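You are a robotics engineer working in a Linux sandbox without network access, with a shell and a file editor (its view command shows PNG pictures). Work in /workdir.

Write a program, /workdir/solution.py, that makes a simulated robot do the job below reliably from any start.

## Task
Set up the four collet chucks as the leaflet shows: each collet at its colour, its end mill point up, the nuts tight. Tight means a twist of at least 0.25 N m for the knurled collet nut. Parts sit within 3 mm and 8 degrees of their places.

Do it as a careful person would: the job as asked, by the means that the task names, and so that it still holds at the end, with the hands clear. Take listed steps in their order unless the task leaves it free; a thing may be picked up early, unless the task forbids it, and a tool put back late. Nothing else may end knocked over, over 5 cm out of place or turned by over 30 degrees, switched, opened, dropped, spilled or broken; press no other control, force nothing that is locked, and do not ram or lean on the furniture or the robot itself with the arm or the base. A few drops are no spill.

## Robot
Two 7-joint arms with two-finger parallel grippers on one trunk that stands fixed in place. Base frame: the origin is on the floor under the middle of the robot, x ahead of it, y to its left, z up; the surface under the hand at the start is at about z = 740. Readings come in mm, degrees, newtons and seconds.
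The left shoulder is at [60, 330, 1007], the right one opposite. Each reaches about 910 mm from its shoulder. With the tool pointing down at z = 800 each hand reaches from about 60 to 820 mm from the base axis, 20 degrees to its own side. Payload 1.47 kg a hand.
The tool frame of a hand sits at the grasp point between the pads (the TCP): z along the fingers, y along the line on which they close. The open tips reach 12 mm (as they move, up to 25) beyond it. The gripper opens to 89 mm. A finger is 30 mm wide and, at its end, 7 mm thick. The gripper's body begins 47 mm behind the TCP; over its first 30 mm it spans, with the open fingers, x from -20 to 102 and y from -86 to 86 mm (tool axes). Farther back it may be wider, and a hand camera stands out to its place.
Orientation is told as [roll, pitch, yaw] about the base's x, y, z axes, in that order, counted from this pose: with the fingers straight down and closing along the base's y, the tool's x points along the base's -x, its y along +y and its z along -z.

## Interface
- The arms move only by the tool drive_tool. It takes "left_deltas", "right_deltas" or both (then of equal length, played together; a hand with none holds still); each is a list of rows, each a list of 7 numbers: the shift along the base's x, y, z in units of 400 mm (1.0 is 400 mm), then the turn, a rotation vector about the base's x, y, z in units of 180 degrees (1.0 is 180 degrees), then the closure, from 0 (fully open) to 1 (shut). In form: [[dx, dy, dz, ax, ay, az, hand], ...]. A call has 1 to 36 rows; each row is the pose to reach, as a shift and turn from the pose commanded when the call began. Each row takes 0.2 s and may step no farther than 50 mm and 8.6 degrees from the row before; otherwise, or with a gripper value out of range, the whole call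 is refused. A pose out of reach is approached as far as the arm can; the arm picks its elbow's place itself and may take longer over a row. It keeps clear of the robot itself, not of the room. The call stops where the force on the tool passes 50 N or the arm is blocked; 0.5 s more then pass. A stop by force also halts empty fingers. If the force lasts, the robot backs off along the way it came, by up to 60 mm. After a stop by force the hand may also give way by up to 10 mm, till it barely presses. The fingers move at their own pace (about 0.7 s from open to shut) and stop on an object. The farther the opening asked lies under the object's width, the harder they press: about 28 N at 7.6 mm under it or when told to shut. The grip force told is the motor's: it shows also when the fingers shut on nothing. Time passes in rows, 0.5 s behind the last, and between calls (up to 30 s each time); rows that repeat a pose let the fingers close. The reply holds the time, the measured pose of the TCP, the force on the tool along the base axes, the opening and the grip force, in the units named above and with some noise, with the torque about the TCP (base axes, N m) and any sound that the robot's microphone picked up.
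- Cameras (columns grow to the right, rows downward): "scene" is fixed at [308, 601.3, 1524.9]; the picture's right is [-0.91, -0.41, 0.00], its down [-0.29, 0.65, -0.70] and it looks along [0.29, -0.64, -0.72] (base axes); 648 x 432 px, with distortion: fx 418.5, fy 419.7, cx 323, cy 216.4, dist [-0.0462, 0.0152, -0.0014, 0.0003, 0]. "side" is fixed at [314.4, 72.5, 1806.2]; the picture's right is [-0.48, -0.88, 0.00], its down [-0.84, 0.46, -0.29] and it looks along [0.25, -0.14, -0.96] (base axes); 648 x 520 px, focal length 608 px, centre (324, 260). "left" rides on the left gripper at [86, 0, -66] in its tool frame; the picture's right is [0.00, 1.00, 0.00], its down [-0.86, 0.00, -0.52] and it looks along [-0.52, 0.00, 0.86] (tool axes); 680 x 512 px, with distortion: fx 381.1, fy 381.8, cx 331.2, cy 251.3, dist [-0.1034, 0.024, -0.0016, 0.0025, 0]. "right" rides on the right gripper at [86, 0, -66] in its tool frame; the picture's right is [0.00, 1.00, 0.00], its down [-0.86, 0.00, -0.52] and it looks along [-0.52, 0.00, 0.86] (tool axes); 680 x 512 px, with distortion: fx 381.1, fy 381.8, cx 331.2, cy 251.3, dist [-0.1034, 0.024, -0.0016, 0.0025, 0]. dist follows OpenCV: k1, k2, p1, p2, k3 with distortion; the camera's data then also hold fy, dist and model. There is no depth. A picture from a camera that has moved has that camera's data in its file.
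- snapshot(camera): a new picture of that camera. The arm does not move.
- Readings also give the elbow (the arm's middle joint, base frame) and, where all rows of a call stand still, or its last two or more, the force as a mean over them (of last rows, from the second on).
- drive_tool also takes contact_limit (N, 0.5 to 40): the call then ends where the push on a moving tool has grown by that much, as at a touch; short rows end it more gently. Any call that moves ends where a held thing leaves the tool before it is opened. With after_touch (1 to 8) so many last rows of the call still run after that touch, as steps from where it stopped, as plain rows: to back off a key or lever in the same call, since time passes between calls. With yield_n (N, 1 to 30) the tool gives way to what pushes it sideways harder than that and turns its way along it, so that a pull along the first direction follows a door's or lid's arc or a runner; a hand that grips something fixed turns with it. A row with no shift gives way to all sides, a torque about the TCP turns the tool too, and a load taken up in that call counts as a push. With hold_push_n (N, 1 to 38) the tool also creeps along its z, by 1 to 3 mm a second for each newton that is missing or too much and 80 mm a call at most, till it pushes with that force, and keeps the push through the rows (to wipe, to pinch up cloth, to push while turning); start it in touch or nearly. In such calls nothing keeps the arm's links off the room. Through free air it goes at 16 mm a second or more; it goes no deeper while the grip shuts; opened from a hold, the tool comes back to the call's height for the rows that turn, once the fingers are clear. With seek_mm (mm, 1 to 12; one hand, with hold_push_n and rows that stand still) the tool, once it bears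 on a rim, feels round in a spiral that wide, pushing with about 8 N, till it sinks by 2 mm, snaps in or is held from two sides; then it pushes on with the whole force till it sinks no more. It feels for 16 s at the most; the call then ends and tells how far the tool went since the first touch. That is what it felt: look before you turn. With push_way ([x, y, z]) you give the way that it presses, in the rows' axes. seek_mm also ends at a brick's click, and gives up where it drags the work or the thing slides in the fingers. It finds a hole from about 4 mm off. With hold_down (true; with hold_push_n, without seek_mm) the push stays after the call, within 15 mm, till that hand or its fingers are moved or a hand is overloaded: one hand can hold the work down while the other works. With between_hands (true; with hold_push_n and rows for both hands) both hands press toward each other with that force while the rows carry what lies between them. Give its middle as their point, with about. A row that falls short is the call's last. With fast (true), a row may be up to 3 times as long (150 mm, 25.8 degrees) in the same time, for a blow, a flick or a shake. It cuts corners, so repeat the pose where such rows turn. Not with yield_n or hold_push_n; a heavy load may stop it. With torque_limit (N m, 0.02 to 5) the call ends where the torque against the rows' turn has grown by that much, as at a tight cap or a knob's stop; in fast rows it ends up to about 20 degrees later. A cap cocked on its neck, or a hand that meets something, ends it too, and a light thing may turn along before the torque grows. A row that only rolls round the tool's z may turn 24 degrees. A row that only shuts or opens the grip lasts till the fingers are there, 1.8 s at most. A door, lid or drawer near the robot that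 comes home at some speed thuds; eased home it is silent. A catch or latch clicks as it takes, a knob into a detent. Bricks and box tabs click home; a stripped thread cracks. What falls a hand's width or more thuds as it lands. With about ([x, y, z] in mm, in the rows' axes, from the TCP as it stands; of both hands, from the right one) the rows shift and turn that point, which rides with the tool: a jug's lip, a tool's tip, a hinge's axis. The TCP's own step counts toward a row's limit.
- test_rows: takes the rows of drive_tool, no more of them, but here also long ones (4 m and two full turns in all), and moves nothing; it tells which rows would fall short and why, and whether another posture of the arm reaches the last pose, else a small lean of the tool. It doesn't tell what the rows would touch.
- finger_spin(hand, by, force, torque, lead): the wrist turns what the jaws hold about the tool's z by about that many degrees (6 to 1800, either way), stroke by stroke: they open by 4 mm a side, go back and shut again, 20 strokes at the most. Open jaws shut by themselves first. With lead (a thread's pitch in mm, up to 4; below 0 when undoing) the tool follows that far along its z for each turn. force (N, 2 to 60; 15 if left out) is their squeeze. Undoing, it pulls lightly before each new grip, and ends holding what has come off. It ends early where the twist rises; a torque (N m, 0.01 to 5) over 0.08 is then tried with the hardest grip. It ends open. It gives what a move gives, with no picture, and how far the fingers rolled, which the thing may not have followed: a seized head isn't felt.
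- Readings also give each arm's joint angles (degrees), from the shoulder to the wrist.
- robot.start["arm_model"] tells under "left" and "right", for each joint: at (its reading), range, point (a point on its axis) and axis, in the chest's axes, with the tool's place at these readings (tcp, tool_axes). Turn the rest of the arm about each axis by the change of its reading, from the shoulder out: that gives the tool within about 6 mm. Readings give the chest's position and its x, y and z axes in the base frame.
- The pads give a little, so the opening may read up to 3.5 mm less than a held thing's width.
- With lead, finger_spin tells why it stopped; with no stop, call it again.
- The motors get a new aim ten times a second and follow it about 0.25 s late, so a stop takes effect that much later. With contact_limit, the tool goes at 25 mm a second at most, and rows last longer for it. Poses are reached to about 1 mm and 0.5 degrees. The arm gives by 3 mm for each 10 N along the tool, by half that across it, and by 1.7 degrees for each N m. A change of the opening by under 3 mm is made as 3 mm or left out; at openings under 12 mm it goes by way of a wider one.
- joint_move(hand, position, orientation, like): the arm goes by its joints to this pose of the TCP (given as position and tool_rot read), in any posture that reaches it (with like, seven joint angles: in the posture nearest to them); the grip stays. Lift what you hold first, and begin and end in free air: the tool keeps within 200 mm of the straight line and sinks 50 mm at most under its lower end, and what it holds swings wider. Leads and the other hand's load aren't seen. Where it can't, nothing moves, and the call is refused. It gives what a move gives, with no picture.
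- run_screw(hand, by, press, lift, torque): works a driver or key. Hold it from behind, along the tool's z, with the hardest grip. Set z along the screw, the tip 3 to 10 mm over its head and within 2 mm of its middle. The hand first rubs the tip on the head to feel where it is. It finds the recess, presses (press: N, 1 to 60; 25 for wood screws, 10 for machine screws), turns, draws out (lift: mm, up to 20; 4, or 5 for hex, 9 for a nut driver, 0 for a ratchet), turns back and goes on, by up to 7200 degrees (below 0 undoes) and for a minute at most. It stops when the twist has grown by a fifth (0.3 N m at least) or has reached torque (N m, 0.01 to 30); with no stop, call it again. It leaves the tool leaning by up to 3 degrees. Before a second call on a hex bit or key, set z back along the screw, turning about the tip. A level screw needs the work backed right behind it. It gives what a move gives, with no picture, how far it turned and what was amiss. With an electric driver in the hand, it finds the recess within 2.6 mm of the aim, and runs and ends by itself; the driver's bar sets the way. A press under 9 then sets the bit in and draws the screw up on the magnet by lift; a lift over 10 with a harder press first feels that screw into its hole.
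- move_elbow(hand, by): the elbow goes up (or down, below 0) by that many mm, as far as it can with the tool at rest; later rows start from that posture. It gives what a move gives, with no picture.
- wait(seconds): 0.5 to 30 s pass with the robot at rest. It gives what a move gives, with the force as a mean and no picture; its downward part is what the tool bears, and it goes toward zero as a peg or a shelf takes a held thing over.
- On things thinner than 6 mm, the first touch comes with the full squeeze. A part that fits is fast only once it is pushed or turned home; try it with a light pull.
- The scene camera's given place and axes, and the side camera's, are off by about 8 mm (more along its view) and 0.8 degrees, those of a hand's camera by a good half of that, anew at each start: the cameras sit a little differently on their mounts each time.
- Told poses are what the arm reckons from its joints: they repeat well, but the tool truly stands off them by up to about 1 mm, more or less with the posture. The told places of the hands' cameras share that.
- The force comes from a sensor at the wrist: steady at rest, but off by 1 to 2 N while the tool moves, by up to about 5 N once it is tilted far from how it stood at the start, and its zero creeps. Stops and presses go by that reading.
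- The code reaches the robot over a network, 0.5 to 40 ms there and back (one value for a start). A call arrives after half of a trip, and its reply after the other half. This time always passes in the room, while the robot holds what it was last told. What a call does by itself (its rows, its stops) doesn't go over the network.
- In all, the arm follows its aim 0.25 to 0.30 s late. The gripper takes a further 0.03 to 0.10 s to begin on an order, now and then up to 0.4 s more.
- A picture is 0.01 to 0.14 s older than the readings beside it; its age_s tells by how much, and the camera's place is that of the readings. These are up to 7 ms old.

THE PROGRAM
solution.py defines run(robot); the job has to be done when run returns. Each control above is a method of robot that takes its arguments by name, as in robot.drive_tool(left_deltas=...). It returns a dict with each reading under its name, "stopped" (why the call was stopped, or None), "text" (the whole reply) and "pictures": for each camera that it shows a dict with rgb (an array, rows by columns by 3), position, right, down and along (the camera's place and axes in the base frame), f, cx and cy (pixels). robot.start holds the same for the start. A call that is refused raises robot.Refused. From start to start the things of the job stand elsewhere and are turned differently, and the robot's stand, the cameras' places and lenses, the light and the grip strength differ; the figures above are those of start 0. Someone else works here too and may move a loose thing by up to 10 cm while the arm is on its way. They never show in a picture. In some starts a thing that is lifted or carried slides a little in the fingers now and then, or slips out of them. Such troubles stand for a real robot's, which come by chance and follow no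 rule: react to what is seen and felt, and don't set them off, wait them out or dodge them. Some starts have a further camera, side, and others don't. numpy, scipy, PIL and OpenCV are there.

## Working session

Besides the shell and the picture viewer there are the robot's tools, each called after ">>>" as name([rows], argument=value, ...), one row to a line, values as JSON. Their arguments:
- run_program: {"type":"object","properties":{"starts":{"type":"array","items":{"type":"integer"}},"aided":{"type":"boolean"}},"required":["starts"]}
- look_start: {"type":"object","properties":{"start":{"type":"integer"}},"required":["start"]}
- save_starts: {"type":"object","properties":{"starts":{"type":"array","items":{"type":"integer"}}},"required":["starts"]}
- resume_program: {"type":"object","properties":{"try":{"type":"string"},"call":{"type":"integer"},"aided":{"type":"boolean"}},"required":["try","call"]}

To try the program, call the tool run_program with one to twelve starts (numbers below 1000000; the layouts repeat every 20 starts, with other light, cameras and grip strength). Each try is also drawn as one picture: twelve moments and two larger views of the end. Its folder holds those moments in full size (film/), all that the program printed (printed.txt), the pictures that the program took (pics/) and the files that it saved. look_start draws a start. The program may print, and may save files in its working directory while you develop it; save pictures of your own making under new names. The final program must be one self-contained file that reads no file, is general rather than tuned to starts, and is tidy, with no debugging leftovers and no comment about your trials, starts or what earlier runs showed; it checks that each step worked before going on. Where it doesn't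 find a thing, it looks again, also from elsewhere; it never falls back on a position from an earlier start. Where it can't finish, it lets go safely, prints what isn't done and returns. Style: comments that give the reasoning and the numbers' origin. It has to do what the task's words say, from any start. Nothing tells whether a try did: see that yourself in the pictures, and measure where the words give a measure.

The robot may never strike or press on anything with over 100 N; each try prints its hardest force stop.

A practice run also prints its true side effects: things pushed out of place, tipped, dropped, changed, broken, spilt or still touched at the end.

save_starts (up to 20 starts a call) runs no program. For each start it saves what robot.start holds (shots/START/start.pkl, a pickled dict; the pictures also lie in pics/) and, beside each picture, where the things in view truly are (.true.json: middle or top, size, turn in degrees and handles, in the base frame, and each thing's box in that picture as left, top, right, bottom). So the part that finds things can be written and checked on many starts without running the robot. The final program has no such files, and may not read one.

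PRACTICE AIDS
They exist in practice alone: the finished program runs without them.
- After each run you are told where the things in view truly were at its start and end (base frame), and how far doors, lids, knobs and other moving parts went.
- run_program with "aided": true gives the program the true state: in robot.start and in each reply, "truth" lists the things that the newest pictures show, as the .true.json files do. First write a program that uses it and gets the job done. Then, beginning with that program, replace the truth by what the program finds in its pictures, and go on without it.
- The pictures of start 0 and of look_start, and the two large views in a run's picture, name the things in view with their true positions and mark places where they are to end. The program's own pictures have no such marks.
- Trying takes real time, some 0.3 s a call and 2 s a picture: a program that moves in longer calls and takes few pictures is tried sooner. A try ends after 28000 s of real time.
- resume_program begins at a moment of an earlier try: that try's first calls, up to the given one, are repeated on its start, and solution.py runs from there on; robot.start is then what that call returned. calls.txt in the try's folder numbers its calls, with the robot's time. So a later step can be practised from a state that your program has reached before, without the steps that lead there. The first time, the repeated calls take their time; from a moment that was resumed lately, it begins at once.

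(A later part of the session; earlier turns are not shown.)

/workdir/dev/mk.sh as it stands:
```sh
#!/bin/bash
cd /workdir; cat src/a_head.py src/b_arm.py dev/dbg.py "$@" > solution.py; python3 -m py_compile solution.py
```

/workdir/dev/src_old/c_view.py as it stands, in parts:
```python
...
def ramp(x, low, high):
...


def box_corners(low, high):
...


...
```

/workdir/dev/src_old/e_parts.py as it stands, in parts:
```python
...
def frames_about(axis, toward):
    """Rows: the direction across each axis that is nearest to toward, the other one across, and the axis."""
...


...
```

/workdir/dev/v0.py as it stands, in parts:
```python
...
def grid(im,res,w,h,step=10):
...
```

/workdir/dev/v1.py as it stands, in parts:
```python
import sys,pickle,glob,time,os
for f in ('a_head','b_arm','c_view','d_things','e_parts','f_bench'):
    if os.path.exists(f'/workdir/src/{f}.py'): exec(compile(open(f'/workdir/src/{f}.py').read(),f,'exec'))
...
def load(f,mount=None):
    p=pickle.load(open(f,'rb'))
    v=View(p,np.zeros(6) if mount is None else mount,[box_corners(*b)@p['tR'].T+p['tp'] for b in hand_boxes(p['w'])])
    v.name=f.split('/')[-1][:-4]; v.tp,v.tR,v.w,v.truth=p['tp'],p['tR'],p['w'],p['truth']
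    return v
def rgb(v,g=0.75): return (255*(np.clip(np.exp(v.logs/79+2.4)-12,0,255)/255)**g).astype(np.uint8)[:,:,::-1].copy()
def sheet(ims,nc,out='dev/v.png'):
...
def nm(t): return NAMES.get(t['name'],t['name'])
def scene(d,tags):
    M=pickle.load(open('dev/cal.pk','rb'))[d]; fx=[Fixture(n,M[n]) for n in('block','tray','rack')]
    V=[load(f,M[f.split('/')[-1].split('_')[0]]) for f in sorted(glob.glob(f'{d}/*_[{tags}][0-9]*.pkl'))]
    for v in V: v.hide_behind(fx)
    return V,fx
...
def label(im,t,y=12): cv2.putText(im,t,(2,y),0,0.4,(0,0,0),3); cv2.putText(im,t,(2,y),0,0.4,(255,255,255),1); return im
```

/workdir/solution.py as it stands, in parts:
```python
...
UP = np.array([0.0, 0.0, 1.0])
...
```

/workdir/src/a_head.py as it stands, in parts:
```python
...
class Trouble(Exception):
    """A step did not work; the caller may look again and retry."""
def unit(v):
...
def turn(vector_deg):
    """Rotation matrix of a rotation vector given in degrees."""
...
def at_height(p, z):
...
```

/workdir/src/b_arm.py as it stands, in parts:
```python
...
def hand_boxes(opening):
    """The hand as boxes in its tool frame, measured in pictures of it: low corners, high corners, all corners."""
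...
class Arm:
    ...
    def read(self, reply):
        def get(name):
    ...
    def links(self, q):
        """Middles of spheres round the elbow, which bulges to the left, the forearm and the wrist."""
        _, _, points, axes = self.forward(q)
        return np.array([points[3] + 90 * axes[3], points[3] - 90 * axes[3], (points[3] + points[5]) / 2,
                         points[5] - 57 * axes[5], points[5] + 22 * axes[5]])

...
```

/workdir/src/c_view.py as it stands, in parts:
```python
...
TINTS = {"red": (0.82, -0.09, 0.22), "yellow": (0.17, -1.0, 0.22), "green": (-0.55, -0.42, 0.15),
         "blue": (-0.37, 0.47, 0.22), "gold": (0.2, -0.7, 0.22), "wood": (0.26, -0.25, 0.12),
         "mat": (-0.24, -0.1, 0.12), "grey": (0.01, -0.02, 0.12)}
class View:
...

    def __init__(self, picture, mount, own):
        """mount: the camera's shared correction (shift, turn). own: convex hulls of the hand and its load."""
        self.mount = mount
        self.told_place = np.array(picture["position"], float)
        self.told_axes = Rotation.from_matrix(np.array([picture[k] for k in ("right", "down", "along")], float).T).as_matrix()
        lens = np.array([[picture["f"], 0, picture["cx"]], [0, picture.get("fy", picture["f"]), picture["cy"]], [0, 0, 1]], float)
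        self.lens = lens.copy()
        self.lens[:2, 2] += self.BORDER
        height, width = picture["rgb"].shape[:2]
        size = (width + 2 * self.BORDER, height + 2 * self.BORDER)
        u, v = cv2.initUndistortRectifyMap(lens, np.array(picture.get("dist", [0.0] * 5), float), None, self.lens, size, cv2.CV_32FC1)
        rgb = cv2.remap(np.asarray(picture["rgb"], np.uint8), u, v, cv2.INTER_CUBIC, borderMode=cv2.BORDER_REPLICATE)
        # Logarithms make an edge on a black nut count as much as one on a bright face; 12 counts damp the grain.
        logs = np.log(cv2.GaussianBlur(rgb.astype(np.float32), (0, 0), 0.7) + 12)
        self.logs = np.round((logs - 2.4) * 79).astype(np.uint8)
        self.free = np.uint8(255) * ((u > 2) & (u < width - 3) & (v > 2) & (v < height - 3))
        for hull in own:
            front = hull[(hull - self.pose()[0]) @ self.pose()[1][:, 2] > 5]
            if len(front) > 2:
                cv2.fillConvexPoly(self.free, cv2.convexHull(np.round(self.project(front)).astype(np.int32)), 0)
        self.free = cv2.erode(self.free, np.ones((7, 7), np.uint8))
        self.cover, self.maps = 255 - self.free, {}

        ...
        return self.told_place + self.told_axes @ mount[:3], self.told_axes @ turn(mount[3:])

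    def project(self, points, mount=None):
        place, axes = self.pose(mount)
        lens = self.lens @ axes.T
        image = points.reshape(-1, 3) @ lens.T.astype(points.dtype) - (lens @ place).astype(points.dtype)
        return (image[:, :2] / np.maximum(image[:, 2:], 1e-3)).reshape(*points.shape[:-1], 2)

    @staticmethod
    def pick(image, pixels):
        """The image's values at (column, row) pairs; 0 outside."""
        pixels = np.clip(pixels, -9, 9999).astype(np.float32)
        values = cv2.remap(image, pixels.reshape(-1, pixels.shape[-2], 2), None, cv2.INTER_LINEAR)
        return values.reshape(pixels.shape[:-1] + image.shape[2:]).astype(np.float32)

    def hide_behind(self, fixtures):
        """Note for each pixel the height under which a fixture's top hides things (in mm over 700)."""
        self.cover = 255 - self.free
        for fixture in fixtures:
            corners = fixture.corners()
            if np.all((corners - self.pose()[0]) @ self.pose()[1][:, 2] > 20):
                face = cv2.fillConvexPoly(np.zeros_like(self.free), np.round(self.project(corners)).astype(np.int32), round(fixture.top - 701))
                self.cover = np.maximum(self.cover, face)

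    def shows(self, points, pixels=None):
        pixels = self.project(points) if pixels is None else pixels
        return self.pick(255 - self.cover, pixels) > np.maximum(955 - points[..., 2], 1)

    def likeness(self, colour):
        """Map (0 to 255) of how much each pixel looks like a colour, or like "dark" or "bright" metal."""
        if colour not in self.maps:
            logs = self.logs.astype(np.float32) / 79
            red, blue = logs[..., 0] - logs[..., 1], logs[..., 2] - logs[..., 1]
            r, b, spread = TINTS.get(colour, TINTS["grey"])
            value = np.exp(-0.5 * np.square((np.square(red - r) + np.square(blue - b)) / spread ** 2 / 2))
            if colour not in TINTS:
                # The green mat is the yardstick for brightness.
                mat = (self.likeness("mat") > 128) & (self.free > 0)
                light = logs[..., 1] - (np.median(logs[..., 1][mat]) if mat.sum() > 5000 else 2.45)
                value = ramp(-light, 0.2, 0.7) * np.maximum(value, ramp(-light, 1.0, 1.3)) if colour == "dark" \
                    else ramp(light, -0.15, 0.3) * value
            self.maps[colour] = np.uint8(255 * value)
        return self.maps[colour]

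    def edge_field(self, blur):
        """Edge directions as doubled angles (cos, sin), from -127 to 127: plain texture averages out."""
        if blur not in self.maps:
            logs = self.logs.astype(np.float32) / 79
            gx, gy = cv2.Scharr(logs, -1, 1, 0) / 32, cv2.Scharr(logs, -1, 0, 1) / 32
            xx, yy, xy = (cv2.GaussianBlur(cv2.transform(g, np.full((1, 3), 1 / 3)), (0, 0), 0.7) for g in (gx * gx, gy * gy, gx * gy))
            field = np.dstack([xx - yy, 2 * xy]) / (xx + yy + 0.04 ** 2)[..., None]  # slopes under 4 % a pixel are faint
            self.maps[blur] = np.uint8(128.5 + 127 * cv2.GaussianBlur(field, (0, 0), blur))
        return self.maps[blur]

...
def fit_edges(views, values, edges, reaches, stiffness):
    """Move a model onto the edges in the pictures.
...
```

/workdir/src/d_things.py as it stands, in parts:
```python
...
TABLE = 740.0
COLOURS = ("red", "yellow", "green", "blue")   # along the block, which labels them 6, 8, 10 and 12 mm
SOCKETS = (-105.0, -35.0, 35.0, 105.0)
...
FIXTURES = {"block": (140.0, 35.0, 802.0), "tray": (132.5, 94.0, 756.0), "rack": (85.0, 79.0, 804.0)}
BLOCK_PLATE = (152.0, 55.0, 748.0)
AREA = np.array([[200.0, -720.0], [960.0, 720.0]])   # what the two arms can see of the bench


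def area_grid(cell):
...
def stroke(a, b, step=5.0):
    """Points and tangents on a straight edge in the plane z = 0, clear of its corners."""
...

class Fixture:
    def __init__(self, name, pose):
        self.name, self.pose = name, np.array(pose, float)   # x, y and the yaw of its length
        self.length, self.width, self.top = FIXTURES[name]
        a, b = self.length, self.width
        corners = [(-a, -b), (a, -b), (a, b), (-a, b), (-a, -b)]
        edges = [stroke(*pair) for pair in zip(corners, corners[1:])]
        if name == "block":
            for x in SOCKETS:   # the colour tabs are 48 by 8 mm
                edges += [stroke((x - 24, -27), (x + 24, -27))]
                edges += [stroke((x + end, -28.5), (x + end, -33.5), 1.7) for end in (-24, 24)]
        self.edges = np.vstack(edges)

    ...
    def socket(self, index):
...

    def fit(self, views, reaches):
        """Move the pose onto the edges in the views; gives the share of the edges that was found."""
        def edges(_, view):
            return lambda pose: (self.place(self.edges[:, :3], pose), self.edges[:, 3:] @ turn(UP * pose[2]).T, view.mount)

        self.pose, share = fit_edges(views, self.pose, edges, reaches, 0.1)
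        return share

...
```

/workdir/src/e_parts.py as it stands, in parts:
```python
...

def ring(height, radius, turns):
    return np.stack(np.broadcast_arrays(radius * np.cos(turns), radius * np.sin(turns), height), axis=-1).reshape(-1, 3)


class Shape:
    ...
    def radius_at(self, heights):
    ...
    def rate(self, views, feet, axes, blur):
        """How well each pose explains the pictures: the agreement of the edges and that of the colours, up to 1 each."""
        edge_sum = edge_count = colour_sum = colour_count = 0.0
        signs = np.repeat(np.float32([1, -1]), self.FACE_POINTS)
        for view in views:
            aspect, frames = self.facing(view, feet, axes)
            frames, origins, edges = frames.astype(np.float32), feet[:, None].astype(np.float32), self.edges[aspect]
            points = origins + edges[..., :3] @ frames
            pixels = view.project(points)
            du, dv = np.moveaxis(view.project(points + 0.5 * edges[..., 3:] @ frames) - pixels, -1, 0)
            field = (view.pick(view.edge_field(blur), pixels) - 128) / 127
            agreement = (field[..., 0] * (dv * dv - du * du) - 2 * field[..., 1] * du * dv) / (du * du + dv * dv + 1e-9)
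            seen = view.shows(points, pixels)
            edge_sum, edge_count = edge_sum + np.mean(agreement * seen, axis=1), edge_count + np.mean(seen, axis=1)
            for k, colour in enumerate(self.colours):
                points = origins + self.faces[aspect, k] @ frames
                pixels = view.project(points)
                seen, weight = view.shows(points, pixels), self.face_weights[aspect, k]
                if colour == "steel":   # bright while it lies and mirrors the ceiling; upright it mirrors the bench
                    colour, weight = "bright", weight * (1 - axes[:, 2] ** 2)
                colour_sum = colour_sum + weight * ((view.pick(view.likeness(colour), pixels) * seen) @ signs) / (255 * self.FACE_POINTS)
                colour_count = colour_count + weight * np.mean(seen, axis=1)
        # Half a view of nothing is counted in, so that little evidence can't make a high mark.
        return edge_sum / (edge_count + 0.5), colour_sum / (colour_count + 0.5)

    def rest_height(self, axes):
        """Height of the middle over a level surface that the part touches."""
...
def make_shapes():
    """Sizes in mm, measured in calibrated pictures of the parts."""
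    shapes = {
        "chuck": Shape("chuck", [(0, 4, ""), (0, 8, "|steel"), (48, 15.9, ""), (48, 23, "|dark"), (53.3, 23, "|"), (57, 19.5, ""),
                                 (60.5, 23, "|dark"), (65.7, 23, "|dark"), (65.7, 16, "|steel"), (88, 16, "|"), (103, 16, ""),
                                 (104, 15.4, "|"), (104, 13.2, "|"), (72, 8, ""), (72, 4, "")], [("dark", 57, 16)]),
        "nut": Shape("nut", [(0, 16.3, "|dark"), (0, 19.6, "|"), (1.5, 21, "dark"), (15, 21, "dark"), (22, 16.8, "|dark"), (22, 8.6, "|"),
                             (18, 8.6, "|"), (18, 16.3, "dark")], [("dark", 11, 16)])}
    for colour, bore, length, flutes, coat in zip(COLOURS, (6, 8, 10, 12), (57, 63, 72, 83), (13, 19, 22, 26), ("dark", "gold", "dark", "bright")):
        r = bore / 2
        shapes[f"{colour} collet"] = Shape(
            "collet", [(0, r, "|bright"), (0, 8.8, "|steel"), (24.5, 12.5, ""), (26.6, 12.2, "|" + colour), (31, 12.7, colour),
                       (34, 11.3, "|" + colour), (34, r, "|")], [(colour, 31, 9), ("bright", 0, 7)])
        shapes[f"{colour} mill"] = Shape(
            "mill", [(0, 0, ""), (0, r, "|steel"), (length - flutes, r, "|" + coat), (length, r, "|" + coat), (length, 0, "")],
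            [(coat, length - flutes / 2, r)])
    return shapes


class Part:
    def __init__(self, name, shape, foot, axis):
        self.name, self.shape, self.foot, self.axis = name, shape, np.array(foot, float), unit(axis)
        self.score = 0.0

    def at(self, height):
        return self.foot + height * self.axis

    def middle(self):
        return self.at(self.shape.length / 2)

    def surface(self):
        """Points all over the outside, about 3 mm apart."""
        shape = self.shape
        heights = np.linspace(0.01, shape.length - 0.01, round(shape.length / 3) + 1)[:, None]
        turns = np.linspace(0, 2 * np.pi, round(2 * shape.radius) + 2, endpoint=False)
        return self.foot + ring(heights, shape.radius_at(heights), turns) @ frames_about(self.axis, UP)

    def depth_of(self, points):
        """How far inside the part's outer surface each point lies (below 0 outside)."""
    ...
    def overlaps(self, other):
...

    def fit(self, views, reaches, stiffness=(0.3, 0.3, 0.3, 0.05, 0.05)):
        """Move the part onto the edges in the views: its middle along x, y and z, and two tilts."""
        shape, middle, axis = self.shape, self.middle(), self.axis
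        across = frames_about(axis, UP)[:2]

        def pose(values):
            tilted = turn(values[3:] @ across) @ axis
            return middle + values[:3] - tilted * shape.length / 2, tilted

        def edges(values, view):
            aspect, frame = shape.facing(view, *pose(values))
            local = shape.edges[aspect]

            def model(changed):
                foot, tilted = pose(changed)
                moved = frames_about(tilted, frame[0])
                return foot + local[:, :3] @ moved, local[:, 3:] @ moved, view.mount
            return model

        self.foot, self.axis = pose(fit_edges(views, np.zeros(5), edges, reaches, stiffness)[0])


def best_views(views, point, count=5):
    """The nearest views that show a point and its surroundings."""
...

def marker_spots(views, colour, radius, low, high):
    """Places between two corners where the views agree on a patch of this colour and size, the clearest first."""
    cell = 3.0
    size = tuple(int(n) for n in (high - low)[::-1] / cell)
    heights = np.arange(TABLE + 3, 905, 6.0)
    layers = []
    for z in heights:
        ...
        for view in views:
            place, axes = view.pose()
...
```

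```bash
cd /workdir && python - <<'E'
import re
s=open('src/b_arm.py').read()
s=s.replace('''which bulges to the left, the forearm''','''which bulges to the right, the forearm''').replace("points[3] + 90 * axes[3], points[3] - 90 * axes[3],","points[3], points[3] - 90 * axes[3],")
open('src/b_arm.py','w').write(s)

s=open('src/c_view.py').read()
s=s.replace('''    def __init__(self, picture, mount, own):
        """mount: the camera's shared correction (shift, turn). own: convex hulls of the hand and its load."""''','''    def __init__(self, picture, mount, hand):
        """mount: the camera's shared correction (shift, turn). hand: the corners of the hand's boxes."""''')
s=s.replace('''        for hull in own:
            front = hull[(hull - self.pose()[0]) @ self.pose()[1][:, 2] > 5]
            if len(front) > 2:
                cv2.fillConvexPoly(self.free, cv2.convexHull(np.round(self.project(front)).astype(np.int32)), 0)
''','''        for corners in hand:
            self.paint(self.free, corners, 0)
''')
a=s.index('    def hide_behind'); b=s.index('    def shows')
s=s[:a]+'''    def paint(self, image, points, value):
        """Fill the outline of a convex thing in the image."""
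        place, axes = self.pose()
        points = points[(points - place) @ axes[:, 2] > 5]
        if len(points) > 2:
            cv2.fillConvexPoly(image, cv2.convexHull(np.round(self.project(points)).astype(np.int32)), value)

    def hide_behind(self, solids):
        """Note for each pixel the height (in mm over 700) under which these convex things hide others."""
        cover = np.zeros_like(self.free)
        for points in sorted(solids, key=lambda points: points[:, 2].max()):
            self.paint(cover, points, min(round(points[:, 2].max()) - 701, 255))
        self.cover = np.maximum(cover, 255 - self.free)

'''+s[b:]
a=s.index('    def likeness'); b=s.index('    def edge_field')
s=s[:a]+'''    def likeness(self, colour):
        """Map (0 to 255) of how much each pixel looks like a colour, like "dark" or "bright" metal,
        or "foreign", which is anything but mat and wood."""
        if colour == "foreign":
            return 255 - np.maximum(self.likeness("mat"), self.likeness("wood"))
        if colour not in self.maps:
            logs = self.logs.astype(np.float32) / 79
            red, blue = logs[..., 0] - logs[..., 1], logs[..., 2] - logs[..., 1]
            r, b, spread = TINTS.get(colour, TINTS["grey"])
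            value = np.exp(-0.5 * np.square((np.square(red - r) + np.square(blue - b)) / spread ** 2 / 2))
            if colour not in TINTS:
                # The green mat is the yardstick for brightness.
                mat = (self.likeness("mat") > 128) & (self.free > 0)
                light = logs[..., 1] - (np.median(logs[..., 1][mat]) if mat.sum() > 5000 else 2.45)
                value = ramp(-light, 0.2, 0.7) * np.maximum(value, ramp(-light, 1.0, 1.3)) if colour == "dark" \\
                    else ramp(light, -0.15, 0.3) * value
            self.maps[colour] = np.uint8(255 * value)
        return self.maps[colour]

'''+s[b:]
open('src/c_view.py','w').write(s)

s=open('src/d_things.py').read()
s=s.replace('''    def fit(self, views, reaches):''','''    def rims(self):
        """Points on the edges that a hand could brush."""
        rims = [self.place(self.edges[:, :3])]
        if self.name == "block":
            rims.append(self.place(rectangle(*BLOCK_PLATE[:2])[:, :3] + UP * (BLOCK_PLATE[2] - self.top)))
            rims.append(self.place([[x + dx, y, KEY_HEIGHT] for x in SOCKETS for dx in (-7, 0, 7) for y in (-24, -17, 17, 24)]))
        return np.vstack(rims)

    def fit(self, views, reaches):''')
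s=s.replace('''        a, b = self.length, self.width
        corners = [(-a, -b), (a, -b), (a, b), (-a, b), (-a, -b)]
        edges = [stroke(*pair) for pair in zip(corners, corners[1:])]
''','''        edges = [rectangle(self.length, self.width)]
''')
s=s.replace('''class Fixture:''','''def rectangle(a, b):
    corners = [(-a, -b), (a, -b), (a, b), (-a, b), (-a, -b)]
    return np.vstack([stroke(*pair) for pair in zip(corners, corners[1:])])


class Fixture:''')
s=s.replace('''BLOCK_PLATE = (152.0, 55.0, 748.0)
''','''BLOCK_PLATE = (152.0, 55.0, 748.0)
KEY_HEIGHT = 6.0                                     # two keys beside each socket take the slots in a chuck's flange
''')
open('src/d_things.py','w').write(s)

s=open('src/e_parts.py').read()
s=s.replace('''[("dark", 57, 16)]),''','''[("foreign", 64, 20), ("bright", 78, 12)]),''').replace('''(18, 16.3, "dark")], [("dark", 11, 16)])}''','''(18, 16.3, "dark")], [("foreign", 11, 16)])}''')
s=s.replace('''[(colour, 31, 9), ("bright", 0, 7)])''','''[(colour, 31, 9), ("foreign", 17, 11)])''').replace('''[(coat, length - flutes / 2, r)])''','''[("foreign", length - flutes / 2, r), ("bright", 3, r)])''')
a=s.index('class Part:'); b=s.index('    def at(self')
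s=s[:a]+'''class Part:
    def __init__(self, name, shape, foot, axis):
        self.name, self.shape, self.foot, self.axis = name, shape, np.array(foot, float), unit(axis)
        self.score = 0.0       # how well it matched the pictures
        self.sure = False      # whether its attitude is known well enough to plan a grasp
        self.socket = None     # the block's socket, once it is fitted there

    def moved(self, foot, axis):
        return Part(self.name, self.shape, foot, axis)

'''+s[b:]
a=s.index('    def fit(self, views, reaches, stiff'); b=s.index('        def edges(values, view)')
s=s[:a]+'''    def fit(self, views, reaches, ways=None, pivot=None):
        """Move the part onto the edges in the views. Each of the ways is a shift (mm) and a turn (degrees) about the
        pivot, as large as a pixel's worth of evidence may make it; if none are given the part is free."""
        shape, foot, axis = self.shape, self.foot, self.axis
        pivot = self.middle() if pivot is None else pivot
        if ways is None:
            ways = np.vstack([3.3 * np.eye(3, 6), np.c_[np.zeros((2, 3)), 20 * frames_about(axis, UP)[:2]]])

        def pose(values):
            move = values @ ways
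            tilt = turn(move[3:])
            return pivot + move[:3] + tilt @ (foot - pivot), tilt @ axis

'''+s[b:]
s=s.replace("fit_edges(views, np.zeros(5), edges, reaches, stiffness)","fit_edges(views, np.zeros(len(ways)), edges, reaches, 1.0)")
a=s.index('def marker_spots')
s=s[:a]+'''def colour_volume(views, covers, colour, low, high):
    """For each place over the bench, in layers: how much of this colour the views that show it see there."""
    size = tuple(int(n) for n in (high - low)[::-1] / SPOT_CELL)
    total, seen = np.zeros((2, len(SPOT_HEIGHTS), *size[::-1]), np.float32)
    for view, cover in zip(views, covers):
        likeness = view.likeness(colour)
        for k, z in enumerate(SPOT_HEIGHTS):
            plane = view.plane(low, z, SPOT_CELL)
            shown = cv2.warpPerspective(cover, plane, size, flags=cv2.WARP_INVERSE_MAP, borderValue=255) < z - 700
            total[k] += shown * cv2.warpPerspective(likeness, plane, size, flags=cv2.WARP_INVERSE_MAP | cv2.INTER_LINEAR)
            seen[k] += shown
    return total / (255 * (seen + 0.7))


def marker_spots(volume, radius, low):
    """Places in a colour volume with a patch of this size, the clearest first."""
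    contrast = np.array([cv2.GaussianBlur(layer, (0, 0), 0.65 * radius / SPOT_CELL)
                         - 0.9 * cv2.GaussianBlur(layer, (0, 0), 1.6 * radius / SPOT_CELL) for layer in volume])
    span = 2 * round(max(radius, 6) / SPOT_CELL) + 1
    peaks = np.argwhere((contrast == ndimage.maximum_filter(contrast, (5, span, span))) & (contrast > 0.02))
    peaks = peaks[np.argsort(-contrast[tuple(peaks.T)])]
    return np.c_[low + SPOT_CELL * peaks[:, 1:], SPOT_HEIGHTS[peaks[:, 0]]]
'''
s=s.replace('''def ring(height''','''SPOT_CELL, SPOT_HEIGHTS = 3.0, np.arange(TABLE + 3, 870, 6.0)


def ring(height''',1)
open('src/e_parts.py','w').write(s)
s=open('src/c_view.py').read()
s=s.replace('''    @staticmethod
    def pick''','''    def plane(self, corner, z, cell):
        """The mapping from a level raster, with rows along x and columns along y, to the picture."""
        place, axes = self.pose()
        return self.lens @ axes.T @ np.c_[cell * LEFT, cell * AHEAD, np.r_[corner, z] - place]

    @staticmethod
    def pick''')
open('src/c_view.py','w').write(s)
E
cat > src/f_bench.py <<'E'

# ---------------------------------------------------------------- the bench and all that is on it

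KINDS = ("chuck", "collet", "mill", "nut")   # in the leaflet's order
# Height of each part's foot when it is fitted, and how deep it stands in a fixture's holes.
SEATS = {"chuck": 754.0, "collet": 833.0, "mill": 833.0, "nut": 850.0}
HOLE_DEPTH = {("tray", "collet"): 10, ("tray", "mill"): 10, ("rack", "chuck"): 48, ("block", "chuck"): 48}
TRAY_COLUMNS, TRAY_ROWS, RACK_PITCH = (-102, -34, 34, 102), {"mill": 61, "collet": 1, "nut": 65}, 40
SLIDING = np.array([[3.3, 0, 0, 0, 0, 0], [0, 3.3, 0, 0, 0, 0]])   # the ways a part moves on its support


def part_name(kind, socket):
    return f"{COLOURS[socket]} {kind}" if kind in ("collet", "mill") else kind


class Bench:
    CELL = 4.0

    def __init__(self):
        self.shapes = make_shapes()
        self.fixtures, self.parts, self.ghosts = {}, [], []
        self.grid = area_grid(self.CELL)
        self.low, self.high = np.array([250.0, -515.0]), np.array([950.0, 515.0])   # cautious bounds till it is measured
        self.mat = np.zeros(self.grid.shape[:2], bool)
        self.leaflet = np.zeros(self.grid.shape[:2], np.float32)

    def cell(self, points):
        index = np.round((points[..., :2] - AREA[0]) / self.CELL).astype(int)
        return tuple(np.clip(index[..., k], 0, self.mat.shape[k] - 1) for k in (0, 1))

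    def inside(self, points, margin=0.0):
        return np.all((points[..., :2] > self.low + margin) & (points[..., :2] < self.high - margin), axis=-1)

    def measure(self, views):
        """The bench reaches as far as its green mat. The leaflet is the large pale patch on it."""
        plane = self.grid + UP * TABLE
        mat, pale, count = np.zeros((3, *self.mat.shape))
        for view in views:
            pixels = view.project(plane)
            seen = view.shows(plane, pixels)
            mat, count = mat + seen * view.pick(view.likeness("mat"), pixels), count + seen
            pale = np.maximum(pale, seen * view.pick(view.likeness("bright"), pixels))
        self.mat = mat > 150 * np.maximum(count, 1)
        wide = ndimage.binary_opening(self.mat, np.ones((9, 9)))
        if wide.sum() < 10000:
            raise Trouble("the bench isn't in view")
        inside = self.grid[np.ix_(wide.sum(axis=1) > 60, wide.sum(axis=0) > 15)][..., :2]
        self.low, self.high = inside[0, 0], inside[-1, -1]
        paper = ndimage.binary_closing((pale > 100) & ~self.mat & self.inside(self.grid), np.ones((5, 5)))
        paper = ndimage.binary_dilation(ndimage.binary_opening(paper, np.ones((9, 25))), np.ones((1, 9)))
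        # It leans back from its lower edge by 20 degrees or more, and is about 300 mm high.
        behind = np.cumsum(np.maximum.accumulate(paper, axis=0), axis=0) * self.CELL
        self.leaflet = np.minimum(behind / math.tan(math.radians(20)), 320).astype(np.float32)

    def support(self, points, kind=None, upright=False):
        """Height of what lies under each point; an upright part may stand deeper, in a hole."""
        level = np.full(points.shape[:-1], TABLE)
        for name, fixture in self.fixtures.items():
            local = np.abs(fixture.local(points))
            over = (local[..., 0] < fixture.length) & (local[..., 1] < fixture.width)
            if name == "block":
                level[(local[..., 0] < BLOCK_PLATE[0]) & (local[..., 1] < BLOCK_PLATE[1])] = BLOCK_PLATE[2]
            if name == "rack":   # open underneath
                over &= points[..., 2] > fixture.top - 25
            level = np.where(over, fixture.top - HOLE_DEPTH.get((name, kind), 0) * upright, level)
        return level

    def fitted(self, socket=None):
        return [part for part in self.parts if part.socket is not None and socket in (None, part.socket)]

    def seat(self, kind, socket):
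        return at_height(self.fixtures["block"].socket(socket), SEATS[kind])

    def follow_block(self):
        for part in self.fitted():
            part.foot = at_height(self.seat(part.shape.kind, part.socket), part.foot[2])

    def missing(self):
        return Counter(part_name(kind, socket) for kind in KINDS for socket in range(4)) - Counter(part.name for part in self.parts)

    def veil(self, views, others=()):
        """Tell the views what is hidden in them: by the fixtures' tops, the fitted parts and these others."""
        solids = [fixture.corners() for fixture in self.fixtures.values()]
        for part in [*self.fitted(), *others]:
            points = part.surface()
            # A chuck is far from convex, so it goes in as its nose and its flange.
            solids += [points[part.shape.radius_at((points - part.foot) @ part.axis) > 20], points[(points - part.foot) @ part.axis > 66]] \
                if part.shape.kind == "chuck" else [points]
        for view in views:
            view.hide_behind(solids)

    def unexplained(self, view, with_block):
        """The view's cover, widened by all that is known: what lies beyond the bench, the leaflet, the parts, the block."""
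        bare = np.uint8(255) * (self.inside(self.grid, 6) & (self.leaflet == 0))
        bare = cv2.warpPerspective(bare, view.plane(AREA[0], TABLE, self.CELL), view.free.shape[::-1], flags=cv2.INTER_NEAREST)
        known = [part.surface() for part in self.parts]
        if with_block:
            block = self.fixtures["block"]
            for a, b, top in ((block.length, block.width, block.top), BLOCK_PLATE):
                known.append(block.place(box_corners((-a - 2, -b - 2, TABLE - block.top), (a + 2, b + 2, top + 2 - block.top))))
        for points in known:
            view.paint(bare, points, 0)
        return np.maximum(view.cover, 255 - bare)

    def rate(self, shape, views, feet, axes, blur=1.0):
        """A mark for each pose of a loose part, about 0.5 to 1 for a true one: sunk into something it loses much, afloat a little."""
        middles, upright = feet + axes * shape.length / 2, np.abs(axes[:, 2]) > 0.96
        under = middles[:, 2] - shape.rest_height(axes)
        gap = under - self.support(middles, shape.kind, upright)
        afloat = np.minimum(np.abs(gap), np.abs(under - self.support(middles)))
        return shape.rate(views, feet, axes, blur) - 0.02 * np.maximum(-gap - 3, 0) - 0.005 * np.clip(afloat - 3, 0, 30)

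    def judge(self, part, views):
        part.score = float(self.rate(part.shape, views, part.foot[None], part.axis[None])[0])
        return part.score

    def slide(self, part, views, reach):
        """Shift a part on its support, by up to reach, to where it matches the views best; gives its mark there."""
        steps = np.arange(-reach, reach + 0.1, 1.5)
        shifts = np.array([[x, y, 0] for x in steps for y in steps])
        marks = part.shape.rate(views, part.foot + shifts, np.tile(part.axis, (len(shifts), 1)), 2.0)
        part.foot = part.foot + shifts[np.argmax(marks - 0.004 * np.linalg.norm(shifts, axis=1))]
        part.fit(views, (3, 2, 1.5), SLIDING)
        return self.judge(part, views)

    def search(self, name, views, spot, height):
        """The likeliest pose of a part whose axis, at this height over its foot, passes the spot.
        Guesses at every attitude climb side by side, and the weaker ones drop out round by round."""
        shape, rng = self.shapes[name], np.random.default_rng(0)
        z = np.linspace(-0.99, 0.99, 60)
        axes = np.vstack([ring(z, np.sqrt(1 - z * z), 2.4 * np.arange(60)), ring(0, 1, np.radians(np.arange(0, 360, 6))), [UP] * 10, [-UP] * 6])
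        points = np.tile(spot, (len(axes), 1))
        resting = self.support(spot) + shape.rest_height(axes) + (height - shape.length / 2) * axes[:, 2]
        points[::2, 2] = resting[::2]
        lever = max(height, shape.length - height, 25)
        for tries, shift, tilt, blur, keep in ((10, 4, 0, 3.0, 36), (20, 3, 3, 3.0, 16), (32, 1.8, 1.8, 1.0, 8), (40, 1, 1, 1.0, 3)):
            noise = rng.normal(size=(len(axes), tries, 7))
            noise[:, 0] = 0
            new_axes = unit(axes[:, None] + noise[..., :3] * tilt / lever)
            new_points = points[:, None] + shift * (noise[..., 3:6] + noise[..., 6:] * axes[:, None] * lever / 35)
            score = self.rate(shape, views, (new_points - height * new_axes).reshape(-1, 3), new_axes.reshape(-1, 3), blur).reshape(-1, tries)
            kept = np.argsort(-score.max(axis=1))[:keep]
            axes, points = (array[kept, score.argmax(axis=1)[kept]] for array in (new_axes, new_points))
        parts = [Part(name, shape, point - height * axis, axis) for point, axis in zip(points, axes)]
        for part in parts:
            part.fit(views, (3, 2, 1.5))
        return self.settled(max(parts, key=lambda part: self.judge(part, views)), views)

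    def settled(self, part, views):
        """Pictures leave a short part's tilt loose; if standing squarely on its support fits about as well, it does that."""
        if abs(part.axis[2]) < 0.8:
            return part
        axis, middle = UP * np.sign(part.axis[2]), part.middle()
        levels = {float(self.support(middle)), float(self.support(middle, part.shape.kind, True))}
        standing = [part.moved(at_height(middle, level + part.shape.length * (axis[2] < 0)), axis) for level in levels]
        best = max(standing, key=lambda guess: self.slide(guess, views, 6))
        return best if best.score > part.score - 0.06 else part

    def stored(self, name, views):
        """Guesses for a part standing where such parts are kept."""
        shape, guesses = self.shapes[name], []
        if shape.kind == "chuck":
            holder, holes = "rack", itertools.product((-RACK_PITCH, RACK_PITCH), repeat=2)
        else:   # the tray's outline doesn't tell which way round it stands
            holder, holes = "tray", itertools.product(TRAY_COLUMNS, (-TRAY_ROWS[shape.kind], TRAY_ROWS[shape.kind]))
        for x, y in holes if holder in self.fixtures else ():
            part = Part(name, shape, self.fixtures[holder].place([x, y, -HOLE_DEPTH.get((holder, shape.kind), 0)]), UP)
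            good = best_views(views, part.at(0.7 * shape.length))
            if good:
                self.slide(part, good, 3)
                guesses.append(part)
        return guesses

    def strays(self, views, low, high, with_block, count):
        """Guesses for the missing parts, from the clearest few patches of their markers that nothing known explains."""
        covers, volumes, guesses = [self.unexplained(view, with_block) for view in views], {}, []
        for name, number in self.missing().items():
            for colour, height, radius in self.shapes[name].markers:
                if colour not in volumes:
                    volumes[colour] = colour_volume(views, covers, colour, low, high)
                spots = marker_spots(volumes[colour], radius, low)
                spots = spots[(self.leaflet[self.cell(spots + 10 * AHEAD)] == 0) & (spots[:, 2] > self.support(spots) + 1)]
                for spot in spots[:count + number - 1]:
                    good = best_views(views, spot)
                    if good:
                        guesses.append(self.search(name, good, spot, height))
        return guesses

    def adopt(self, guesses, least):
        """Take the best guesses as the missing parts, if they reach the least mark and are in no other's place."""
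        for guess in guesses:
            guess.score -= 0.2 * sum(ghost.name == guess.name and ghost.overlaps(guess) for ghost in self.ghosts)
        for guess in sorted(guesses, key=lambda guess: -guess.score):
            if guess.score > least and self.missing()[guess.name] and self.inside(guess.middle()) \
                    and not any(guess.overlaps(part) for part in self.parts):
                self.parts.append(guess)

    def take_stock(self, views, near=None, reach=60.0):
        """Forget the loose parts that the views show (near a place, if one is given), and find all missing ones afresh."""
        self.veil(views)
        low, high = self.low, self.high
        if near is not None:
            low, high = np.maximum(low, near[:2] - reach), np.minimum(high, near[:2] + reach)
        else:
            self.parts = [part for part in self.parts if part.socket is not None or len(best_views(views, part.middle())) < 2]
        stored = [guess for name in self.missing() for guess in self.stored(name, views)]
        stored = [guess for guess in stored if np.all((guess.foot[:2] > low) & (guess.foot[:2] < high))]
        self.adopt(stored, 0.5)
        # What is clear is taken first, as each part found makes the fainter ones stand out.
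        guesses = [guess for guess in stored if guess.score < 0.5]
        for with_block, count, least in ((True, 4, 0.6), (True, 6, 0.5), (False, 6, 0.25)):
            if self.missing():
                guesses += self.strays(views, low, high, with_block, count if near is None else 2)
                self.adopt(guesses, least)
E
python - <<'E'
s=open('/workdir/src/e_parts.py').read()
s=s.replace('''"""How well each pose explains the pictures: the agreement of the edges and that of the colours, up to 1 each."""''','''"""How well each pose explains the pictures: up to 1 for the agreement of the edges and 0.4 for that of the colours."""''')
s=s.replace("return edge_sum / (edge_count + 0.5), colour_sum / (colour_count + 0.5)","return edge_sum / (edge_count + 0.5) + 0.4 * colour_sum / (colour_count + 0.5)")
s=s.replace('''        return max(np.mean(self.depth_of(other.surface()) > 1), np.mean(other.depth_of(self.surface()) > 1)) > 0.08 \\
            or np.linalg.norm(self.middle() - other.middle()) < 5''','''        apart = np.linalg.norm(self.middle() - other.middle())
        if not 5 < apart < (self.shape.length + other.shape.length) / 2 + 25:
            return apart <= 5
        return max(np.mean(self.depth_of(other.surface()) > 1), np.mean(other.depth_of(self.surface()) > 1)) > 0.08''')
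open('/workdir/src/e_parts.py','w').write(s)
s=open('/workdir/src/f_bench.py').read()
s=s.replace('''        for guess in guesses:
            guess.score -= 0.2 * sum(ghost.name == guess.name and ghost.overlaps(guess) for ghost in self.ghosts)
        for guess in sorted(guesses, key=lambda guess: -guess.score):
            if guess.score > least and self.missing()[guess.name] and self.inside(guess.middle()) \\
                    and not any(guess.overlaps(part) for part in self.parts):''','''        marks = [guess.score - 0.2 * sum(ghost.name == guess.name and ghost.overlaps(guess) for ghost in self.ghosts) for guess in guesses]
        for mark, guess in sorted(zip(marks, guesses), key=lambda pair: -pair[0]):
            if mark > least and self.missing()[guess.name] and self.inside(guess.middle()) \\
                    and not any(guess.overlaps(part) for part in self.parts):''')
open('/workdir/src/f_bench.py','w').write(s)
s=open('/workdir/dev/v1.py').read()
s=s.replace("'f_bench')","'f_bench','g_plan','h_job')").replace("[box_corners(*b)@p['tR'].T+p['tp'] for b in hand_boxes(p['w'])]","hand_boxes(p['w'])[2]@p['tR'].T+p['tp']").replace("v.hide_behind(fx)","v.hide_behind([f.corners() for f in fx])")
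open('/workdir/dev/v1.py','w').write(s)
E
cat > dev/ex20.py <<'E'
# take_stock on the survey sets
exec(open('dev/v1.py').read())
cv2.setNumThreads(1)
M=pickle.load(open('dev/cal.pk','rb')); B=Bench(); part=int(sys.argv[1])
jobs=[(d,tags,tf) for d in M for tags,tf in(('s','truth.pk'),('t','truth2.pk')) if os.path.exists(f'{d}/{tf}')]
for d,tags,tf in jobs[part::2]:
    V,fx=scene(d,tags); B.fixtures={f.name:f for f in fx}; B.measure(V); th=pickle.load(open(f'{d}/{tf}','rb')); t0=time.time(); B.parts=[]
    B.take_stock(V); out=[]; used=set()
    for t in th:
        n=nm(t)
        if n not in B.shapes or t['centre'][2]<735: continue
        ok=lambda p:p.name==n and np.linalg.norm(p.middle()-t['centre'])<5 and abs(math.degrees(math.acos(p.axis[2]))-t['tilt'])<15
        m=[p for p in B.parts if ok(p)]
        if m: used.add(id(m[0]))
        else: out.append(f"   MISS {n} {t['centre']} t{t['tilt']}")
    for p in B.parts:
        if id(p) not in used and not (p.name=='nut' and p.score>.7): out.append(f'   extra {p.name} {p.middle().round()} t{math.degrees(math.acos(p.axis[2])):.0f} {p.score:.2f}')
    print(d[-8:],tags,B.low,B.high,round(time.time()-t0),'s',len(B.parts),'min',round(min(p.score for p in B.parts),2),*['\n'+o for o in out],flush=True)
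E
export OMP_NUM_THREADS=1; (python dev/ex20.py 0 > /tmp/o0 2>&1 & python dev/ex20.py 1 > /tmp/o1 2>&1; wait); cat /tmp/o0 /tmp/o1
```

```text
1_start0 s [ 204. -568.] [900. 648.] 10 s 16 min 0.49 
   MISS red mill [647.0, -314.0, 774.0] t0 
   extra red mill [773. 259. 752.] t78 0.49
_start18 s [ 252. -664.] [896. 552.] 12 s 16 min 0.42 
   MISS red mill [696.0, -403.0, 774.0] t0 
   extra red mill [810. 155. 758.] t57 0.42
_start21 t [ 252. -516.] [924. 700.] 22 s 16 min 0.26 
   MISS chuck [622.0, 243.0, 763.0] t90 
   MISS blue mill [702.0, -189.0, 787.0] t0 
   extra blue mill [592. 236. 780.] t144 0.69 
   extra chuck [719. 490. 792.] t180 0.28 
   extra chuck [792.  28. 764.] t94 0.26
_start24 t [ 252. -516.] [908. 696.] 20 s 16 min 0.34 
   extra blue collet [ 636. -263.  763.] t0 0.97 
   extra yellow mill [ 696. -128.  778.] t0 0.70 
   extra chuck [658. 407. 808.] t0 0.64 
   extra green mill [ 578. -260.  760.] t90 0.89 
   extra yellow collet [ 735. -434.  757.] t0 0.75 
   extra red mill [ 492. -255.  743.] t90 0.67 
   extra red collet [ 478. -312.  757.] t180 0.76 
   extra chuck [475. 356. 792.] t0 0.58 
   extra blue mill [ 569. -166.  798.] t0 0.53 
   extra chuck [370. 226. 760.] t91 0.52 
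   extra green collet [414. 248. 754.] t95 0.36 
   extra chuck [646. 208. 854.] t180 0.34
_start27 t [ 252. -616.] [908. 596.] 22 s 16 min 0.35 
   extra blue collet [ 637. -363.  763.] t0 0.98 
   extra chuck [660. 312. 808.] t0 0.63 
   extra green mill [ 586. -130.  745.] t91 0.85 
   extra yellow collet [ 761. -502.  757.] t0 0.72 
   extra green collet [ 519. -154.  750.] t85 0.69 
   extra yellow mill [ 606. -192.  772.] t0 0.68 
   extra blue mill [487. -47. 807.] t91 0.68 
   extra chuck [483. 185. 760.] t90 0.55 
   extra chuck [383. 420. 760.] t90 0.50 
   extra red mill [522. 206. 765.] t93 0.50 
   extra red collet [ 437. -165.  757.] t180 0.70 
   extra chuck [516. -24. 854.] t180 0.35
_start31 t [ 252. -664.] [904. 548.] 18 s 16 min 0.4 
   MISS red mill [461.0, 89.0, 743.0] t90 
   MISS green mill [563.0, 83.0, 745.0] t90 
   extra red mill [561.  81. 746.] t89 0.76 
   extra nut [ 480. -481.  751.] t180 0.69 
   extra green mill [ 794. -161.  874.] t96 0.40
_start34 t [ 252. -568.] [920. 648.] 23 s 16 min 0.27 
   MISS chuck [601.0, 220.0, 763.0] t90 
   MISS blue mill [694.0, -246.0, 787.0] t0 
   extra blue mill [590. 217. 759.] t98 0.53 
   extra chuck [560. 143. 847.] t170 0.27
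_start42 t [ 252. -664.] [896. 548.] 19 s 16 min 0.35 
   MISS red mill [521.0, -203.0, 769.0] t0 
   MISS green mill [596.0, -75.0, 776.0] t0 
   extra red mill [796. 212. 765.] t123 0.46 
   extra green mill [699.   4. 803.] t90 0.42 
   extra nut [465.  14. 823.] t92 0.35
_start53 t [ 204. -568.] [904. 648.] 26 s 16 min 0.38 
   MISS red mill [647.0, -314.0, 774.0] t0 
   MISS green mill [532.0, -129.0, 776.0] t0 
   extra red mill [ 753. -195.  746.] t86 0.52 
   extra green mill [480. -33. 835.] t171 0.38
_start75 t [ 252. -516.] [916. 696.] 20 s 16 min 0.47 
   MISS red mill [533.0, -190.0, 769.0] t0 
   extra red mill [ 533. -190.  764.] t1 0.50
_start97 t [ 204. -616.] [900. 596.] 17 s 16 min 0.39 
   MISS yellow mill [577.0, -134.0, 772.0] t0 
   MISS chuck [182.0, 274.0, 739.0] t79 
   MISS blue mill [508.0, -116.0, 746.0] t90 
   extra yellow mill [ 499. -122.  747.] t90 0.76 
   extra nut [ 502. -465.  764.] t41 0.68 
   extra blue mill [888. 204. 749.] t83 0.54 
   extra chuck [ 484. -105.  800.] t180 0.39
_start12 s [ 252. -516.] [908. 696.] 14 s 16 min 0.44
_start21 s [ 252. -516.] [924. 700.] 12 s 16 min 0.5 
   MISS red mill [704.0, -257.0, 774.0] t0 
   extra red mill [782.  10. 744.] t90 0.53
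_start24 s [ 252. -516.] [912. 696.] 12 s 16 min 0.48
_start27 s [ 252. -616.] [908. 596.] 10 s 16 min 0.48 
   MISS red mill [697.0, -364.0, 774.0] t0 
   MISS yellow collet [761.0, -504.0, 757.0] t0 
   extra yellow collet [ 761. -506.  759.] t19 0.76 
   extra red mill [ 805. -197.  752.] t80 0.48
_start31 s [ 252. -664.] [904. 548.] 7 s 16 min 0.52 
   MISS red mill [697.0, -414.0, 774.0] t0 
   extra nut [ 479. -481.  751.] t180 0.69 
   extra red mill [818.  13. 751.] t99 0.55
_start34 s [ 252. -564.] [920. 648.] 14 s 16 min 0.39 
   MISS blue mill [694.0, -246.0, 787.0] t0 
   extra blue mill [ 779. -193.  753.] t93 0.48
_start42 s [ 252. -664.] [900. 548.] 11 s 16 min 0.49 
   MISS red mill [697.0, -414.0, 774.0] t0 
   extra red mill [800. 223. 755.] t108 0.55
_start53 s [ 204. -568.] [904. 648.] 10 s 16 min 0.51 
   MISS red mill [647.0, -314.0, 774.0] t0 
   extra red mill [628. 391. 829.] t174 0.56
_start75 s [ 252. -516.] [916. 696.] 14 s 16 min 0.49 
   MISS red mill [697.0, -264.0, 774.0] t0 
   MISS blue mill [697.0, -196.0, 787.0] t0 
   extra blue mill [641. 190. 804.] t89 0.59 
   extra red mill [651. 227. 830.] t180 0.49
_start97 s [ 204. -616.] [900. 596.] 6 s 16 min 0.52 
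   MISS red mill [647.0, -364.0, 774.0] t0 
   extra red mill [748. 125. 747.] t91 0.55
```

```bash
cd /workdir && cat > dev/ex21.py <<'E'
exec(open('dev/v1.py').read())
B=Bench(); ims=[]
def top(V,z=745,cell=1.5):
    size=(int(1400/cell),int(720/cell)); T=np.zeros((*size[::-1],3)); S=np.zeros(size[::-1])
    g=np.dstack(np.meshgrid(200+cell*np.arange(size[1]),-700+cell*np.arange(size[0]),indexing='ij'))
    for v in V:
        H=v.plane(np.array([200,-700]),z,cell); w=(cv2.warpPerspective(v.free,H,size,flags=cv2.WARP_INVERSE_MAP)>0)/(30+np.linalg.norm(g-v.pose()[0][:2],axis=-1))**8
        T+=w[...,None]*cv2.warpPerspective(rgb(v),H,size,flags=cv2.WARP_INVERSE_MAP|cv2.INTER_LINEAR); S+=w
    return np.uint8(T/(S[...,None]+1e-40))[::-1,::-1].copy()
for d,t in (('runs/013_start24','t'),('runs/013_start27','t'),('runs/013_start34','t'),('runs/013_start97','t')):
    V,fx=scene(d,t); B.fixtures={f.name:f for f in fx}; B.measure(V); im=top(V)
    m=cv2.resize(np.uint8(B.leaflet>0),None,fx=4/1.5,fy=4/1.5,interpolation=0)[:480,13:13+933][::-1,::-1].copy()
    cs,_=cv2.findContours(m,0,1); cv2.drawContours(im,cs,-1,(0,0,255),1); ims.append(label(im,d+t))
sheet(ims,2)
E
python dev/ex21.py
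```

```text
(no output)
```

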